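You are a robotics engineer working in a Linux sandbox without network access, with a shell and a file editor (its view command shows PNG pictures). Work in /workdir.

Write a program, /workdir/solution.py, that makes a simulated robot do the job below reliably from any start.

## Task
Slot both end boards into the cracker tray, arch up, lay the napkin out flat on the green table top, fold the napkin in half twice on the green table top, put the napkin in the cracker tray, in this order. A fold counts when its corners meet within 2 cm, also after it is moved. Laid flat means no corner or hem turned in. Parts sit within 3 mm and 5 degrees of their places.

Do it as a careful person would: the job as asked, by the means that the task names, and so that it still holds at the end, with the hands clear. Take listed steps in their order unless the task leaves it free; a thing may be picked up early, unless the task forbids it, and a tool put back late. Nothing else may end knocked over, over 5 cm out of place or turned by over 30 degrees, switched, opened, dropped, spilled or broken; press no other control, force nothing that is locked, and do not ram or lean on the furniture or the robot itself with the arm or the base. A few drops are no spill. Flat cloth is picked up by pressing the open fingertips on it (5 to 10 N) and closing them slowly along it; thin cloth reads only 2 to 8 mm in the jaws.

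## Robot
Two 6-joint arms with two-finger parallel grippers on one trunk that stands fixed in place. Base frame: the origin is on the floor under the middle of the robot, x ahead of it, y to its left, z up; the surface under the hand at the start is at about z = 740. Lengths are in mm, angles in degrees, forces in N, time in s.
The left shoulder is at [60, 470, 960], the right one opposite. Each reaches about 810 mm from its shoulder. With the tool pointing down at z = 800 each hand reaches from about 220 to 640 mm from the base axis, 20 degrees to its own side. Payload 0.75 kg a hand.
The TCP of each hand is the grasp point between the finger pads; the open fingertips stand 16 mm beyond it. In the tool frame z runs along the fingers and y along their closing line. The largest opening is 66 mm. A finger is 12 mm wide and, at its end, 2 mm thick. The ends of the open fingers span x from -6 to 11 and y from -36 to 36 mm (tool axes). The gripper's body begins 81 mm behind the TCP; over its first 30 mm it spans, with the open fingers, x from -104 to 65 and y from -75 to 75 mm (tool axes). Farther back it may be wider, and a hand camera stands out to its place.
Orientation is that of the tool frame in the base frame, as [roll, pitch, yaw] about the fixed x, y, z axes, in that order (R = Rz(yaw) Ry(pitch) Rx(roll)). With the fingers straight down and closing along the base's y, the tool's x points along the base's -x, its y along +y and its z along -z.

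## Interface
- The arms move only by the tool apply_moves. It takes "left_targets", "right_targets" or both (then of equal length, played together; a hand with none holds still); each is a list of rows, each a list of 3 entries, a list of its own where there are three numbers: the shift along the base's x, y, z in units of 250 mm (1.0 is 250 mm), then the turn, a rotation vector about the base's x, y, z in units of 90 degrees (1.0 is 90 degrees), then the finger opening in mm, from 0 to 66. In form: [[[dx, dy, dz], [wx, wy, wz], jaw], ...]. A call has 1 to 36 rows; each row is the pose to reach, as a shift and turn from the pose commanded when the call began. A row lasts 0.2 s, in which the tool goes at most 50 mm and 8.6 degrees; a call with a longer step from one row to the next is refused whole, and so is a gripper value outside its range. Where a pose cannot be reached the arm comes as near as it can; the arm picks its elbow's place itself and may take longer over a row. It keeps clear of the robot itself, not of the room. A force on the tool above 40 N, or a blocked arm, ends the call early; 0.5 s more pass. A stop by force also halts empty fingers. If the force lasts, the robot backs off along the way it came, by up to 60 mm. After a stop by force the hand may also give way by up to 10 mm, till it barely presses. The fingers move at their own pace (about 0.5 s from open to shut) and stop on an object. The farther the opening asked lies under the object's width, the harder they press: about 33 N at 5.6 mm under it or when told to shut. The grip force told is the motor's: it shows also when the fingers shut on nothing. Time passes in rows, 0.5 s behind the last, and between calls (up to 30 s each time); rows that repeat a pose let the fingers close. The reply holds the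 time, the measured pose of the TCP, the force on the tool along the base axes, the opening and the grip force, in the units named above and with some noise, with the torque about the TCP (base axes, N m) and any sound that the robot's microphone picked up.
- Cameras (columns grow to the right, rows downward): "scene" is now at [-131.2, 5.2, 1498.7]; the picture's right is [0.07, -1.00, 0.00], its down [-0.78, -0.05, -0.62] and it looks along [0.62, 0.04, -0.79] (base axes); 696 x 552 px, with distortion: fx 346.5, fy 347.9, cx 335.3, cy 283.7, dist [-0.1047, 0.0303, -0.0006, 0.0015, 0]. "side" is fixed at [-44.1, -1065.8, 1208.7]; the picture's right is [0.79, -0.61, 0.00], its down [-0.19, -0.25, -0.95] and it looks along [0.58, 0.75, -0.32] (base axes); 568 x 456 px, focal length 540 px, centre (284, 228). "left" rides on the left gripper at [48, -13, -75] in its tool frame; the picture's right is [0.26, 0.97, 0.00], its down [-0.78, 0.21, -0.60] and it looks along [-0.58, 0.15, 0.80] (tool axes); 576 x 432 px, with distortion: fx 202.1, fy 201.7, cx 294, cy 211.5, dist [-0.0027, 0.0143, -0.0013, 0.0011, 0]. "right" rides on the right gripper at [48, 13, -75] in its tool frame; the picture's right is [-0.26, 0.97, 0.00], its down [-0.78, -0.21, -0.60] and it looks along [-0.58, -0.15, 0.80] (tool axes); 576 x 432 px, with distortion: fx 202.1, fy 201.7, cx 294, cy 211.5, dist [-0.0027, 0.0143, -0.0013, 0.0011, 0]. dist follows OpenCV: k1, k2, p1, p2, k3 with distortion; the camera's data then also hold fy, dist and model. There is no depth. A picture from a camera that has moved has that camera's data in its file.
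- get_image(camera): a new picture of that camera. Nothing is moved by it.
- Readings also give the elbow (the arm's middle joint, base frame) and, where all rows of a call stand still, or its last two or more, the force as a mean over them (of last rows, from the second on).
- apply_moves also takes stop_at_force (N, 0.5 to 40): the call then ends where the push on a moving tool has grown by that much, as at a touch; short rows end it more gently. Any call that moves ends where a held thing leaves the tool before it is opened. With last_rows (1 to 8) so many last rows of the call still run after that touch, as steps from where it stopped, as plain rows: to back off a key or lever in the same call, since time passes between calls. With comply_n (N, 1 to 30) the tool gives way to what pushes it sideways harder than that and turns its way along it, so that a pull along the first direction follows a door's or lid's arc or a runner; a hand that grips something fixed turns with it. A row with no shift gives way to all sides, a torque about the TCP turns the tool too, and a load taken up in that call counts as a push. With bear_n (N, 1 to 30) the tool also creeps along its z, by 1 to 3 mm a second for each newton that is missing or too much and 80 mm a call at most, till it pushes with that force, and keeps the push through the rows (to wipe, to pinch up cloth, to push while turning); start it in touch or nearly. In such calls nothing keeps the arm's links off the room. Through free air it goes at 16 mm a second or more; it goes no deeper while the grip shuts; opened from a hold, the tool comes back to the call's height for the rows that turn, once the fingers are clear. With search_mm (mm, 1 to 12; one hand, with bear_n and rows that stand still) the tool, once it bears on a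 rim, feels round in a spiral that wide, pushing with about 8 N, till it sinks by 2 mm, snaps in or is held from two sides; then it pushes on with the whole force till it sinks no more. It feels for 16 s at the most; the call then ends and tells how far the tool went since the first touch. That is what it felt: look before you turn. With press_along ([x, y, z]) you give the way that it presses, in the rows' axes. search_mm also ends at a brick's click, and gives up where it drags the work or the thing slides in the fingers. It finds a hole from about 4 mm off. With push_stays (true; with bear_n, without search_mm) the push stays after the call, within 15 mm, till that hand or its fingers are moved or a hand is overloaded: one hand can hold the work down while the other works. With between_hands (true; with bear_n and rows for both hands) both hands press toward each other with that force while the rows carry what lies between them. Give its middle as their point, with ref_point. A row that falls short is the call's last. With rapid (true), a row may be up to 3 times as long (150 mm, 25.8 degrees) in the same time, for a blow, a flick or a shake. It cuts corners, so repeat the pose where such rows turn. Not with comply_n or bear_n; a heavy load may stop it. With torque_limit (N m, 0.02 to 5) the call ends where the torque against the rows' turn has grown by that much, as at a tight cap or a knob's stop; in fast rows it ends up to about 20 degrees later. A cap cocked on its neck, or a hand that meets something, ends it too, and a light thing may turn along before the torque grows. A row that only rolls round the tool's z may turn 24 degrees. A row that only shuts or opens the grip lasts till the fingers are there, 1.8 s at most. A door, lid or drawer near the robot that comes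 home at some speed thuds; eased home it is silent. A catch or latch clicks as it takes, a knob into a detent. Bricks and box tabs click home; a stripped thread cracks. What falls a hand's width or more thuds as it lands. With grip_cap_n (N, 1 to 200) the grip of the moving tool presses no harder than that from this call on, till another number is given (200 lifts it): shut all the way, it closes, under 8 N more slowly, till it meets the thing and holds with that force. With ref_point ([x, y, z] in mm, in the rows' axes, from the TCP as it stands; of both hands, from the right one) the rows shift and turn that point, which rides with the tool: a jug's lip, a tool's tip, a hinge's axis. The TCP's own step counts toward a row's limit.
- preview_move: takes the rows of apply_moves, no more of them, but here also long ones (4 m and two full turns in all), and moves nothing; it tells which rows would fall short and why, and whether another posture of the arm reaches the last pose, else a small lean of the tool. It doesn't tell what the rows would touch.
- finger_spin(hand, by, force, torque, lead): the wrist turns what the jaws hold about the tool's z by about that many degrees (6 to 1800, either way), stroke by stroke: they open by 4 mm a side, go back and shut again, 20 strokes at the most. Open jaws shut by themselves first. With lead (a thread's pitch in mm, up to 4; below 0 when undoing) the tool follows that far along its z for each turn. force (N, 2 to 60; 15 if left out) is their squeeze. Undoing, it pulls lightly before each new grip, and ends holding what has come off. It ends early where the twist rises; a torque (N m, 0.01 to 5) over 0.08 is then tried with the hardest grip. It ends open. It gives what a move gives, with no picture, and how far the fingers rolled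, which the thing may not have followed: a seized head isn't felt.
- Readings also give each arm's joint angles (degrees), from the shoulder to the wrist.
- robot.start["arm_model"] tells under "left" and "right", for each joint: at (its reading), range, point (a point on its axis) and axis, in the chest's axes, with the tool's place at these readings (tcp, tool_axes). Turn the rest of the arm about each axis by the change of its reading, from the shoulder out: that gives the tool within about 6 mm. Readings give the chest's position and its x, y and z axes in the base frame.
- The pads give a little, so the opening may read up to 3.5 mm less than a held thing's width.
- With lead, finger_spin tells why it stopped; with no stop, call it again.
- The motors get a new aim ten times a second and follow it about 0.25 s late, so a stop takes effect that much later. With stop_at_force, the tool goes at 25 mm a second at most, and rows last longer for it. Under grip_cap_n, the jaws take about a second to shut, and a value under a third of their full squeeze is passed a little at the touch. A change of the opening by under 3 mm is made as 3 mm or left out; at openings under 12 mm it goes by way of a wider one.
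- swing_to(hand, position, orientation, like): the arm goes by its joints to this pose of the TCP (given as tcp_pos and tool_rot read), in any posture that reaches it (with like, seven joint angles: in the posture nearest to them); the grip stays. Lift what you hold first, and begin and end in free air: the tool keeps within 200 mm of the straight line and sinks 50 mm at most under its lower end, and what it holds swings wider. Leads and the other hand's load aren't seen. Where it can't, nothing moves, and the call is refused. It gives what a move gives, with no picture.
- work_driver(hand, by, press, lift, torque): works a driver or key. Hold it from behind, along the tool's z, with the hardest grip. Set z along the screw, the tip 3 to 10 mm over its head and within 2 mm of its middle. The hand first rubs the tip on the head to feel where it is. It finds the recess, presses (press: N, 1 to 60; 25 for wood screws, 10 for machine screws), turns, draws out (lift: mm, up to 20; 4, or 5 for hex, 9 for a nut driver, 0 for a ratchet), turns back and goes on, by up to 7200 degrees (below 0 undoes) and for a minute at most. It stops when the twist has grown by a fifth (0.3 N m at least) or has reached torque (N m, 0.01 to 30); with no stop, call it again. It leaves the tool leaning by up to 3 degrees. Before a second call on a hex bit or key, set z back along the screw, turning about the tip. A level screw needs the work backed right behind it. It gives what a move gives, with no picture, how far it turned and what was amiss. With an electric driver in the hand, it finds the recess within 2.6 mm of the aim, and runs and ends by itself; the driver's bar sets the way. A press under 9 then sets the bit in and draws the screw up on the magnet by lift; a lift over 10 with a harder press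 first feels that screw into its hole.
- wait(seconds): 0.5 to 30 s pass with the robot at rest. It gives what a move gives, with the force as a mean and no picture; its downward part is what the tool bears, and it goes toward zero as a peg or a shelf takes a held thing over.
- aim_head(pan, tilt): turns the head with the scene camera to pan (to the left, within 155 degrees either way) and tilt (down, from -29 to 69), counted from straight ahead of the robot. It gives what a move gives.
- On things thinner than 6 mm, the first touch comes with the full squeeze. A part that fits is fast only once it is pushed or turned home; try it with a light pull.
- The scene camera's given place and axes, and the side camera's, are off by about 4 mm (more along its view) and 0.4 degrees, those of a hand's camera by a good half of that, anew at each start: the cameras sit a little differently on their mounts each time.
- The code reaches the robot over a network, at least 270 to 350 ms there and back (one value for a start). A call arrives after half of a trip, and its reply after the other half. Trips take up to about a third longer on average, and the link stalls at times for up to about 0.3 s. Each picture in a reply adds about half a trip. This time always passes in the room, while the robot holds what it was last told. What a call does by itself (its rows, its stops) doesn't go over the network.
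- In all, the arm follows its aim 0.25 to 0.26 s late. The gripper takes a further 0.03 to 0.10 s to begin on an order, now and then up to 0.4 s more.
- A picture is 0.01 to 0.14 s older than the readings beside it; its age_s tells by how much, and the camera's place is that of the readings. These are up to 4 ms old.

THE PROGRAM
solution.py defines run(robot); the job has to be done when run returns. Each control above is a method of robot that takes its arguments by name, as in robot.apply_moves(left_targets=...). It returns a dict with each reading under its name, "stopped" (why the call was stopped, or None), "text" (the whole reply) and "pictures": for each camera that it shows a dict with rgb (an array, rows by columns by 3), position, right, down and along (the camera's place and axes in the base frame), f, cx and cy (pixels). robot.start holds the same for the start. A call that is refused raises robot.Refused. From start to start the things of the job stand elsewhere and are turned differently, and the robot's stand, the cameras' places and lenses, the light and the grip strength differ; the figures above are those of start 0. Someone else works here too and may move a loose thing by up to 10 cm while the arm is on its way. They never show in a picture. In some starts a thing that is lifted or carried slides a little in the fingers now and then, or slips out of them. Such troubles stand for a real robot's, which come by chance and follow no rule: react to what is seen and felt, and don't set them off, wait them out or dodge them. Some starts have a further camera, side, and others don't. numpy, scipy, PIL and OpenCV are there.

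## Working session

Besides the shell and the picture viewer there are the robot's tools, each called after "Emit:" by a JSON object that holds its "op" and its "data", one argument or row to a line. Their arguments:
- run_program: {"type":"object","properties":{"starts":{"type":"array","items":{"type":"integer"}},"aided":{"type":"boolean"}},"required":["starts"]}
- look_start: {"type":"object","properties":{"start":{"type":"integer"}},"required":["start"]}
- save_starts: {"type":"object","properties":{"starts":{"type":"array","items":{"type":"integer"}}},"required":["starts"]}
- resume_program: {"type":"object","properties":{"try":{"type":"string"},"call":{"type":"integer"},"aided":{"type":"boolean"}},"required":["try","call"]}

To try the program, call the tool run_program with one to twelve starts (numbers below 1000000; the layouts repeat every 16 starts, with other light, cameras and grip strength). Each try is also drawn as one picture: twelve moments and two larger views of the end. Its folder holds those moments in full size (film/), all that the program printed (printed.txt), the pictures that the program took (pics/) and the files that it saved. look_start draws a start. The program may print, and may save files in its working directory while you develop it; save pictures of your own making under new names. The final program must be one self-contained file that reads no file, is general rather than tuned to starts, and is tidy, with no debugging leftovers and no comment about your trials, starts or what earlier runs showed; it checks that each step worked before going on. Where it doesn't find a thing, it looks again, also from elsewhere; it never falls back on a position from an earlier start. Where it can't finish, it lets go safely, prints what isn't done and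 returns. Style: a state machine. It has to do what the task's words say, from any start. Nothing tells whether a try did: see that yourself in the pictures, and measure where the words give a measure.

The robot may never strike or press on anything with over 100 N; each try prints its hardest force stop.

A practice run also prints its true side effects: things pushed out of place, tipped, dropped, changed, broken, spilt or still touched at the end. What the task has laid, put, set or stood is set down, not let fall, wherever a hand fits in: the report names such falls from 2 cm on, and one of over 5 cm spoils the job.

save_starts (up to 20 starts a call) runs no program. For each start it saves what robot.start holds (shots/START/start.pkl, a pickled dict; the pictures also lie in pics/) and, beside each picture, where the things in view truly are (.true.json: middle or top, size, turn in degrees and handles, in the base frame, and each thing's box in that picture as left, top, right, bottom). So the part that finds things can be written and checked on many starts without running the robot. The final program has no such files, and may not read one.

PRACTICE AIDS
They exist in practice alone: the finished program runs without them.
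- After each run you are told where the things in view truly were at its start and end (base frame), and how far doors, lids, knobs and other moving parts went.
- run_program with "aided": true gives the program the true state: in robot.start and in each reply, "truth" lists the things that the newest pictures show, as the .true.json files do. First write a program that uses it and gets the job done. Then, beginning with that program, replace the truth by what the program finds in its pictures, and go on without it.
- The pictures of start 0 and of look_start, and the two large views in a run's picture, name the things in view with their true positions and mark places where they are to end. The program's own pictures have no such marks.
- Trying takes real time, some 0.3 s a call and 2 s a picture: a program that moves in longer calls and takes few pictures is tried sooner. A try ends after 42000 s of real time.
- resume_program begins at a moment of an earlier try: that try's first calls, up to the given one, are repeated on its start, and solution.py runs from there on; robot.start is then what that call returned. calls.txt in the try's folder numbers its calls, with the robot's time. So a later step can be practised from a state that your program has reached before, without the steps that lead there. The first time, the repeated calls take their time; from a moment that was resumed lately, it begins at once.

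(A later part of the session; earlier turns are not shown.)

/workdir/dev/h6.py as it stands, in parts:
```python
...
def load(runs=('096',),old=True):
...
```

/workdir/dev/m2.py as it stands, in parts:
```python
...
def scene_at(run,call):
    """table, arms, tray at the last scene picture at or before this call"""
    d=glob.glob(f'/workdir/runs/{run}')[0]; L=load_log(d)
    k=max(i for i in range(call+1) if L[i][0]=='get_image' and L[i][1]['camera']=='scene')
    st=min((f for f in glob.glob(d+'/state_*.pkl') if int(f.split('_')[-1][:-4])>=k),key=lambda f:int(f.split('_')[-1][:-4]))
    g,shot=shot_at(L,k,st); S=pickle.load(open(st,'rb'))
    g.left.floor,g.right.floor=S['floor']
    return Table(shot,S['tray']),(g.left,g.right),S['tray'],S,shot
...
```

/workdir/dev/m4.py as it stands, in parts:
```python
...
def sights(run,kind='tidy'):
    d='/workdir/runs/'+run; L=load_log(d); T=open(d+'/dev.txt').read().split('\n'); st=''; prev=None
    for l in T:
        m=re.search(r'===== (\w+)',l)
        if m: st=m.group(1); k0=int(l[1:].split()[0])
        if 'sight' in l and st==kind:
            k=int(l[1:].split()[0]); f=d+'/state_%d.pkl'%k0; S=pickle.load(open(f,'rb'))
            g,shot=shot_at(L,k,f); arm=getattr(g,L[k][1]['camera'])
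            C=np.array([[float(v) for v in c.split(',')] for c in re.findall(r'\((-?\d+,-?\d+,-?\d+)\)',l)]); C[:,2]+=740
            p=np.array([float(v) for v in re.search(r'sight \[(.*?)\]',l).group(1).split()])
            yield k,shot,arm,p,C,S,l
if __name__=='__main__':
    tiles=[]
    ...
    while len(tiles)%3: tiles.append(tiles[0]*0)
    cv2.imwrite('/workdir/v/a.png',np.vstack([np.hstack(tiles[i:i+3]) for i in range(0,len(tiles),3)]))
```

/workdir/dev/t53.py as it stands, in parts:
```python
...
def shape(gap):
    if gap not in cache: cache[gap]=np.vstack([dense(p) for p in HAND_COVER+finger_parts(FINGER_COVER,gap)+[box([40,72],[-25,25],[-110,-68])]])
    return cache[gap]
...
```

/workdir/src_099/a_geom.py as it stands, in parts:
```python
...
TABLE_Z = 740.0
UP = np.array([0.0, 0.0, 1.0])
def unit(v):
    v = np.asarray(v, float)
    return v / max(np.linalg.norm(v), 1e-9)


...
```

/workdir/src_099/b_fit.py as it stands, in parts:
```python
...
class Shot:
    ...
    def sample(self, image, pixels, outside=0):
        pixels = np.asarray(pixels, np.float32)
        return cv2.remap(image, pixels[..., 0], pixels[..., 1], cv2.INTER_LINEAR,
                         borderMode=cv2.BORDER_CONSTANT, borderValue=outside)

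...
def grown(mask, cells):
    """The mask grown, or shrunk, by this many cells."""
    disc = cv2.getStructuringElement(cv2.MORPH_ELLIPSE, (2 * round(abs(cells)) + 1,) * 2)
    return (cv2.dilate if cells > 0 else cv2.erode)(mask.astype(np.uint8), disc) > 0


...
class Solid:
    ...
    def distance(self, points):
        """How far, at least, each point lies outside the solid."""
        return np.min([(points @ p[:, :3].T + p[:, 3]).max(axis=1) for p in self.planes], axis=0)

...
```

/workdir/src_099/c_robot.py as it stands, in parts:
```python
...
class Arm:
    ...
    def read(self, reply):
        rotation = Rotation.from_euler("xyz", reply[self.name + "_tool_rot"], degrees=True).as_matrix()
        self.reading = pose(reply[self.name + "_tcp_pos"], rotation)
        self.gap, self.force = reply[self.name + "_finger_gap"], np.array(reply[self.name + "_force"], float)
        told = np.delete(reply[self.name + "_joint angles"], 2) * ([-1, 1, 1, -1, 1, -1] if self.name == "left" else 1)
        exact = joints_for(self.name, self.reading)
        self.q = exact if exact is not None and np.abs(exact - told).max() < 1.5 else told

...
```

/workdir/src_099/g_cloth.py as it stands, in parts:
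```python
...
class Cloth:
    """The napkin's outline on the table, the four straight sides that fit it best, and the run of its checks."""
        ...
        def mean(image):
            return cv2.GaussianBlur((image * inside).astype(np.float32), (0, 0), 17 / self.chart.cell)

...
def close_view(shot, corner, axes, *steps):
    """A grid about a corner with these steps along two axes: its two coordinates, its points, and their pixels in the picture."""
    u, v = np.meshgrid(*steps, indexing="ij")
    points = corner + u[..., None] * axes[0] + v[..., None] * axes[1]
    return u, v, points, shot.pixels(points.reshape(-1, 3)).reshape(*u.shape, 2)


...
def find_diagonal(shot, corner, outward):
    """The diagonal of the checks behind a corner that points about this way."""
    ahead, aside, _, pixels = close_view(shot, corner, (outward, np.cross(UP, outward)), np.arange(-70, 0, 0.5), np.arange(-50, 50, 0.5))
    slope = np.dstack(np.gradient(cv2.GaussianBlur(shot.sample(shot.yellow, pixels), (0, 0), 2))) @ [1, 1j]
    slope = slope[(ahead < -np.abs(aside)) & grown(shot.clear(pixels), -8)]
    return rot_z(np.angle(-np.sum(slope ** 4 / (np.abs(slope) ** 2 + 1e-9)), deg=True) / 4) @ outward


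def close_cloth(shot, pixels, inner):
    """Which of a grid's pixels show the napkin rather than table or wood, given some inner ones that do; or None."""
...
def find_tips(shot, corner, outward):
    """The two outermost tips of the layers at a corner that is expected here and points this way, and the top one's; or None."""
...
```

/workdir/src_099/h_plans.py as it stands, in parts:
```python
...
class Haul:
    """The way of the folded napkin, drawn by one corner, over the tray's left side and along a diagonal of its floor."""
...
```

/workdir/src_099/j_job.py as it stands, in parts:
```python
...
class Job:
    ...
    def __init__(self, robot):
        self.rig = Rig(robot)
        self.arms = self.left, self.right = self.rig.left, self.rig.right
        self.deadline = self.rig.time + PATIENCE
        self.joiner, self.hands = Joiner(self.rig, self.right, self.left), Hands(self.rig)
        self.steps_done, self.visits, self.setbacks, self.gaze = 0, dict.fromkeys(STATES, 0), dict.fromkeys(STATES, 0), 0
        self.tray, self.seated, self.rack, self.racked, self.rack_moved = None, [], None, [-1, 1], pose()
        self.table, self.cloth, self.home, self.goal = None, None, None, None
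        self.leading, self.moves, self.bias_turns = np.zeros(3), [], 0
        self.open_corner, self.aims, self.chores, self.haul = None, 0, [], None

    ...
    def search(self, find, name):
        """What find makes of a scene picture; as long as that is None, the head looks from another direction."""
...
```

```bash
cd /workdir; python3 - <<'E'
import glob,re,json
for s in range(16):
    t=[t for t in json.load(open(f'/workdir/shots/{s}/pics/000_scene.true.json'))['things'] if t['name']=='cracker tray' and 'centre' in t][0]; print(s,t['centre'][:2],t['yaw'],end=' | ')
print()
for d in sorted(glob.glob('runs/099_*')):
    L=open(d+'/dev.txt').read().split('\n'); st=''; out=[]
    for l in L:
        m=re.search(r'===== (\w+)',l)
        if m:
            st=m.group(1)
            if st in('fold','stow','iron','aim'): out.append({'fold':'|F','stow':'T','iron':'I','aim':'a'}[st])
        m=re.search(r'sight.*spread (\d+) all (\d+).* d \[(.*)\]',l)
        if m: out.append('%s%s/%s:%s'%(st[0],m.group(1),m.group(2),m.group(3).split()[-1]))
    s=int(d.split('start')[1]); print(s,s%16,' '.join(out))
E
for s in 1121 1217 1153 1127; do echo "## $s"; awk '/===== stow/{f=1} /===== tidy/{f=0} f' runs/099_start$s/dev.txt | grep -E "bite|straddled|pinch|follow|released|END" | sed -E 's/^\[([0-9]+) t([0-9]+) r[0-9]+\]/\1/; s/F \[[^]]*\] gap [0-9.]+ fl [-0-9.]+//g; s/\[\(.crack.*//' | cut -c1-170; done; cd dev; python3 k3.py 099 | cut -c1-190
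```

```text
0 [418.0, -350.0] -8.0 | 1 [449.0, -191.0] -166.0 | 2 [420.0, -344.0] 176.0 | 3 [424.0, -257.0] -95.0 | 4 [351.0, -256.0] -87.0 | 5 [412.0, -325.0] -97.0 | 6 [352.0, -332.0] -84.0 | 7 [462.0, -347.0] 92.0 | 8 [374.0, -252.0] -87.0 | 9 [362.0, -301.0] -89.0 | 10 [358.0, -330.0] -94.0 | 11 [400.0, -270.0] -93.0 | 12 [409.0, -299.0] -98.0 | 13 [363.0, -240.0] -93.0 | 14 [420.0, -298.0] -83.0 | 15 [360.0, -174.0] -93.0 | 
1121 1 |F a a a a g10/15:18 I I g4/14:19 T t3/12:19
1125 5 |F a a a g3/8:10 I I g3/9:10 T t5/7:15
1127 7 |F a a a g16/15:13 I I g14/13:12 T t20/19:16 t0/39:2 |F a a a g20/19:19 I I g19/18:20 g2/3:10 T t10/11:13
1129 9 |F a a a g13/19:17 I I g14/13:12 T t4/11:15
1135 15 |F a a a a g19/18:17 I I g18/17:16 g2/10:11 T t3/10:11
1137 1 |F a a a g19/31:31 |F
1153 1 |F a a a a g2/17:18 I I g4/13:14 T t2/17:19 |F a a a g18/24:22 I I a g5/17:15 T t0/54:17
1169 1 
1185 1 
1201 1 |F a a a g2/4:99 I I g2/81:96
1217 1 |F a a a a a g2/1:20 I I g2/16:18 T t3/3:21
1233 1 
## 1121
450 bite l [440. 175.] yaw 142 lean 0 r [412.  -3.] yaw 81 lean 5
459 straddled miss [0.4 1.8] (437,205,2) (440,207,1) (443,205,0) (431,196,10) top 15 open 0.27 d [ 4  4  6 13 17 18]
461 pinch r tip [418.  -9. 740.]  (437,205,2) (440,207,1) (443,205,0) (431,196,10) top 29 open 0.24 d [ 4  4  6 13 17 18]
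464 follow r tip [416.  -8. 757.]  (437,203,4) (441,205,1) (443,203,1) (430,194,12) top 43 open 0.24 d [ 3  5  7 14 19 19]
467 follow r tip [ 401. -286.  753.]  (525,-116,11) (524,-108,9) (523,-105,9) (514,-118,20) top 39 open 0.23 d [ 3  8 11 14 18 19]
469 released (524,-120,11) (523,-112,9) (522,-109,9) (513,-122,20) top 35 open 0.24 d [ 3  8 11 14 18 19]
471 END (524,-120,11) (523,-112,9) (522,-109,9) (513,-122,20) top 35 open 0.24 d [ 3  8 11 14 18 19] 
## 1217
328 bite l [452. 199.] yaw 145 lean 0 r [428.  20.] yaw 82 lean 20
336 straddled miss [-0.4  0.9] (447,218,2) (445,214,2) (452,230,1) (450,226,0) top 15 open 0.27 d [ 4  5  9 13 13 17]
338 pinch r tip [430.  16. 741.]  (447,218,2) (445,214,2) (452,230,1) (450,226,0) top 25 open 0.25 d [ 4  5  9 13 13 17]
341 follow r tip [426.  19. 760.]  (448,216,9) (446,211,7) (454,227,1) (452,224,1) top 43 open 0.25 d [ 4  6 12 15 16 19]
344 follow r tip [ 401. -285.  752.]  (504,-120,17) (499,-118,17) (508,-101,9) (505,-101,9) top 36 open 0.24 d [ 3  5 20 21 21 21]
346 released (505,-120,17) (500,-118,17) (508,-101,9) (505,-101,9) top 33 open 0.26 d [ 3  5 19 20 21 21]
348 END (505,-120,17) (500,-118,17) (508,-101,9) (505,-101,9) top 33 open 0.26 d [ 3  5 19 20 21 21] 
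## 1153
291 bite l [443. 199.] yaw 145 lean 0 r [447.  19.] yaw 91 lean 25
299 straddled miss [-1.3  0.3] (440,218,2) (445,221,2) (439,230,1) (438,224,0) top 13 open 0.27 d [ 6  6  7  8 11 12]
301 pinch r tip [452.  12. 743.]  (440,218,2) (446,221,2) (440,230,1) (438,224,0) top 23 open 0.24 d [ 6  7  7  9 11 12]
304 follow r tip [452.  10. 759.]  (441,212,4) (446,215,3) (440,224,1) (439,219,1) top 35 open 0.24 d [ 5  6  8  8 11 12]
307 follow r tip [ 402. -289.  756.]  (513,-131,13) (517,-129,11) (512,-111,10) (507,-113,9) top 42 open 0.23 d [ 5  5 19 19 19 20]
309 released (514,-133,14) (520,-131,11) (516,-115,10) (510,-117,9) top 41 open 0.25 d [ 6  7 17 17 17 19]
311 END (514,-133,14) (520,-131,11) (516,-115,10) (510,-117,9) top 41 open 0.25 d [ 6  7 17 17 17 19] 
610 bite l [405. 186.] yaw 141 lean 0 r [444.  10.] yaw 103 lean 20
629 straddled miss [3.3 1.7] (401,209,2) (391,214,1) (391,214,0) (398,201,2) top 16 open 0.27 d [ 1  9 11 11 15 15]
631 pinch r tip [459.   2. 742.]  (401,209,2) (391,214,1) (391,214,0) (398,201,2) top 21 open 0.25 d [ 1  9 11 11 15 15]
634 follow r tip [460.  -1. 762.]  (407,202,5) (396,204,8) (396,206,1) (403,194,5) top 35 open 0.25 d [ 7  9 12 12 13 14]
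637 follow r tip [ 406. -295.  755.]  (521,-124,12) (514,-114,18) (515,-110,9) (516,-126,13) top 28 open 0.25 d [ 5 10 13 14 16 17]
639 released (525,-124,12) (518,-114,17) (519,-111,9) (521,-127,13) top 32 open 0.26 d [ 5  9 13 14 15 17]
641 END (525,-124,12) (518,-114,17) (519,-111,9) (521,-127,13) top 32 open 0.26 d [ 5  9 13 14 15 17] 
## 1127
279 bite l [478. 122.] yaw 140 lean 9 r [520. -50.] yaw -75 lean 30
288 straddled miss [-2.9 -1.7] (465,153,3) (459,154,1) (461,152,2) (470,158,2) top 17 open 0.26 d [ 3  4  6  7 11 12]
290 pinch r tip [521. -51. 744.]  (466,154,3) (459,154,0) (461,152,1) (470,158,2) top 23 open 0.24 d [ 3  6  6  8 11 12]
293 follow r tip [520. -48. 764.]  (466,153,3) (459,153,1) (461,151,2) (470,156,2) top 40 open 0.23 d [ 3  5  5  7 10 11]
296 follow r tip [ 400. -430.  761.]  (543,-289,10) (533,-280,9) (534,-283,9) (545,-290,9) top 43 open 0.23 d [ 2  3 11 13 13 16]
298 released (542,-289,10) (532,-280,9) (534,-283,9) (544,-290,9) top 40 open 0.25 d [ 2  4 10 12 13 16]
300 END (542,-289,10) (532,-280,9) (534,-283,9) (544,-290,9) top 40 open 0.25 d [ 2  4 10 12 13 16] 
600 bite l [505. 108.] yaw 141 lean 9 r [467. -66.] yaw -101 lean 20
608 straddled miss [0.2 0.7] (502,143,3) (501,138,2) (508,138,1) (503,145,1) top 11 open 0.26 d [3 5 7 7 8 9]
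610 pinch r tip [470. -64. 743.]  (501,143,3) (501,138,2) (509,138,1) (503,144,1) top 28 open 0.24 d [ 3  5  6  8  8 10]
613 follow r tip [469. -61. 762.]  (500,143,7) (502,138,3) (509,139,4) (504,144,3) top 47 open 0.23 d [ 6  6  7  7  7 10]
616 follow r tip [ 385. -433.  753.]  (512,-267,18) (515,-273,12) (522,-274,13) (518,-268,11) top 36 open 0.23 d [ 6  7  7  9  9 13]
618 released (512,-267,18) (516,-273,13) (522,-274,14) (518,-267,11) top 36 open 0.25 d [ 6  7  9  9  9 13]
620 END (512,-267,18) (516,-273,13) (522,-274,14) (518,-267,11) top 36 open 0.25 d [ 6  7  9  9  9 13] 
12 1127.0 own I3 O0 skew  1 sm0 flatz  1  1  2  1 blunt  3  6  2  5 f1z  1  2  5  3 I-O (  8, -2) | T( -3,  2, 1) I( -8, -9, 1) O(  0, -5, 1)
14 1153.0 own I1 O0 skew -8 sm0 flatz -3  1  1  3 blunt  6  5  2  7 f1z  1  1  5  1 I-O (  6, -2) | T(  4, -5, 1) I( -2,  1, 2) O(  8,  8, 5)
15 1135.0 own I1 O2 skew  3 sm1 flatz  1  1  9  2 blunt  3  3  1  5 f1z  1  1 12  1 I-O (  0, -3) | T(  2,  1, 0) I(-13, -1, 1) O( -4,  5, 5)
17 1125.0 own I1 O2 skew-13 sm0 flatz  1  1  2  1 blunt  2  1  1  5 f1z  1  1  3  1 I-O (  7, -7) | T(  2, -5, 1) I( -7, -4, 2) O(  7,  5, 1)
25 1153.1 own I0 O3 skew -4 sm0 flatz  0 10  2  1 blunt  3  5  3  2 f1z  3 11  3  2 I-O (  1,  0) | T( -1,  2, 7) I( -4,  3, 6) O(  8, 24, 2)
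25 1129.0 own I1 O2 skew -8 sm0 flatz  1  1  1  1 blunt  3  1  1  6 f1z  1  1  1  1 I-O (  5, -2) | T(  4, -4, 1) I( -6, -7, 2) O(  9, 13, 7)
26 1217.0 own I1 O0 skew -6 sm0 flatz  1  1  1  1 blunt  2  3  5  5 f1z  1  1  1  1 I-O (  3, -7) | T(  2, -3, 0) I( -6, 16, 8) O( 10, 21, 5)
28 1121.0 own I0 O3 skew 15 sm3 flatz  2  1  1  8 blunt  5  2  2 11 f1z  1  1  1  1 I-O ( 10,  0) | T(  4,  1, 0) I(  7,  7, 3) O( 11, 24,10)
31 1127.1 own I1 O0 skew -0 sm1 flatz  1  5  8  1 blunt  3  1  4  4 f1z  2  5  8  1 I-O ( -4, -8) | T(-17, -2, 2) I( -2, 11, 0) O( 12,  8, 7)
37 1137.0 own I3 O0 skew -3 sm1 flatz 12  9  1 -1 blunt 14  7 13 10 f1z  0  7  2  6 I-O (  0,-13) | T( 29,-16, 5) I( 19, -6,15) O( 36, -5, 9)
49 1137.1 own I3 O0 skew  1 sm2 flatz 11  1  1  1 blunt  8  4  2  8 f1z  1  3  1  1 I-O (  4,  1) | T( 10, -5, 1) I( 21, 24, 9) O( 35, 35, 0)
102 1201.0 own I1 O2 skew -3 sm2 flatz  1  8  1  7 blunt  1 10  3  2 f1z  1  9  3  6 I-O (-10, -1) | T( -1,  7, 8) I(-15,101, 2) O(-64, 43, 8)
```

```bash
cd /workdir/dev; cat > m5.py <<'E'
from m4 import *
def inputs(run,kind):
    """the find_tips arguments as the run had them"""
    last=None
    for k,shot,arm,p,C,S,l in sights(run,kind):
        tray=S['tray']; K=C.mean(0)
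        if kind=='tidy':
            T=open('/workdir/runs/'+run+'/dev.txt').read().split('\n'); ks=[int(x[1:].split()[0]) for x in T if '===== stow' in x and int(x[1:].split()[0])<k][-1]
            if last is None or last[0]!=ks:
                H=Haul(tray,Cloth(scene_at(run,ks)[0]).middle); corner,o=H.tail
            else: corner=np.r_[last[1],corner[2]]; o=unit(corner-H.end)
            last=(ks,p); yield shot,corner+UP*(S['floor'][1]+2),o,C,l
        else: yield shot,np.r_[p,TABLE_Z+2+S['floor'][0]],S['vars']['open_corner'],C,l
def tile(shot,corner,o0,C,name):
    o=find_diagonal(shot,corner,o0)
    ahead,aside,pts,px=close_view(shot,corner,(o,np.cross(UP,o)),np.arange(-70,40,0.5),np.arange(-65,65,0.5))
    cloth=close_cloth(shot,px,ahead<-30-np.abs(aside))
    im=np.clip(shot.sample(shot.rgb.astype(np.float32),px)*1.25,0,255).astype(np.uint8)[:,:,::-1].copy()
    im[cloth&~grown(cloth,-1)]=(255,0,0); im=cv2.resize(im,None,fx=1.6,fy=1.6)
    def at(P): return int(((P-corner)@np.cross(UP,o)+65)*3.2),int(((P-corner)@o+70)*3.2)
    t=find_tips(shot,corner,o0)
    for j,P in enumerate(t): cv2.circle(im,at(P),5,(0,0,255) if j<2 else (0,200,0),2)
    for P in C: cv2.circle(im,at(P),2,(255,255,0),-1)
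    w,*tt=spatial.distance.pdist(t)
    cv2.putText(im,'%s read %d true %d'%(name,max([w-1,*tt]),spatial.distance.pdist(C).max()),(4,im.shape[0]-6),0,.5,(255,255,255),1)
    return im
def sheet(tiles,n=3):
    while len(tiles)%n: tiles.append(tiles[0]*0)
    cv2.imwrite('/workdir/v/a.png',np.vstack([np.hstack(tiles[i:i+n]) for i in range(0,len(tiles),n)]))
if __name__=='__main__':
    tiles=[]
    for spec in sys.argv[1:]:
        run,n=spec.split('@'); shot,corner,o,C,l=list(inputs(run,'gather' if n[0]=='g' else 'tidy'))[int(n.strip('g'))]
        tiles.append(tile(shot,corner,o,C,spec[9:]))
    sheet(tiles)
E
python3 m5.py 099_start1217@0 099_start1127@0 099_start1127@1 099_start1153@1 098_start1013@0 096_start129@0
```

```text
(no output)
```

View /workdir/v/a.png

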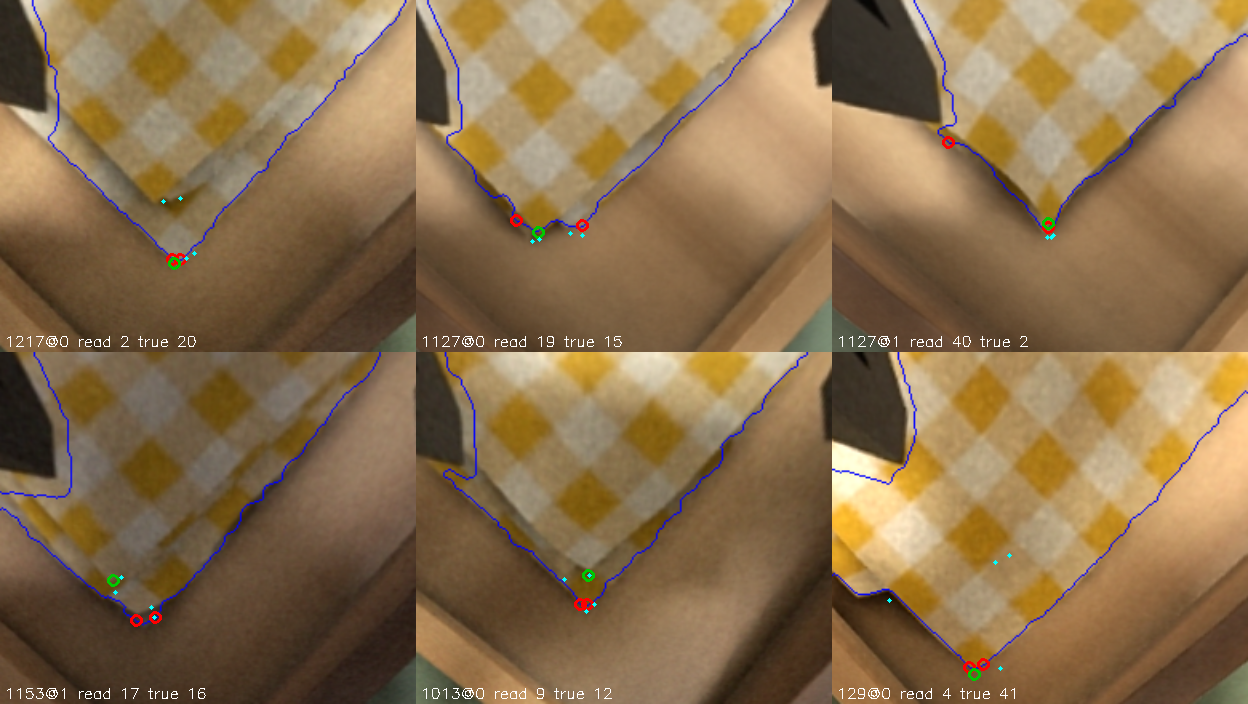

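```bash
cd /workdir && ls && cp solution_097.py solution.py && wc -l solution.py src/*.py
```

```text
build.sh
dev
pics
runs
shots
solution.py
solution_097.py
src
src_024
src_065
src_066
src_067
src_070
src_071
src_096
src_097
src_099
src_ctx12
src_ctx17
src_ctx18
src_ctx19a
src_ctx20a
src_ctx23
src_ctx25
src_ctx26
src_ctx27
start0
v
  3037 solution.py
   123 src/a_geom.py
   289 src/b_fit.py
   276 src/c_robot.py
   241 src/d_survey.py
   224 src/e_reach.py
   351 src/f_boards.py
   267 src/g_cloth.py
   493 src/h_plans.py
   249 src/i_hands.py
   550 src/j_job.py
  6100 total
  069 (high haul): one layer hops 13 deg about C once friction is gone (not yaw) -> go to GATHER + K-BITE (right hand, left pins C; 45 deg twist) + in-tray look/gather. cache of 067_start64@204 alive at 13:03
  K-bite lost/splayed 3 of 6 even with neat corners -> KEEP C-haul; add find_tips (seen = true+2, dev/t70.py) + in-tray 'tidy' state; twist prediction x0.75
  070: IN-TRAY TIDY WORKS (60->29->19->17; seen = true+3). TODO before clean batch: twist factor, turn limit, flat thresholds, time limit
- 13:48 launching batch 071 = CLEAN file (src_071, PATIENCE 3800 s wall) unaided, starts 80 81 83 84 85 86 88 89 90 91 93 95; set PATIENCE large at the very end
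  071 result (CLEAN, unaided; 90 min): OK 80(11) 84(10) 85(18.5) 88(17) 90(15) 91(16) 93(13); FAIL 83 (27, unseen), 86 (35, unseen), 89 (91: corner folded back unseen), 81 (layout 1 never flat), 95 (board slipped out, lies on table). = 7/12
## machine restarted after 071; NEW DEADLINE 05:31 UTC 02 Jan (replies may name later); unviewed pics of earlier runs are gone
PLAN (17:30): (B) fold study batch: stepwise swing logs + right-hand pictures, re-swing while K2 is still held, forced nudges; (A) fallen-board recovery; (C) layout 1/7; 86 = tidy accepted seen 23 (slant .65 too small); 83 = top layers short along a hem (no outline evidence)
```

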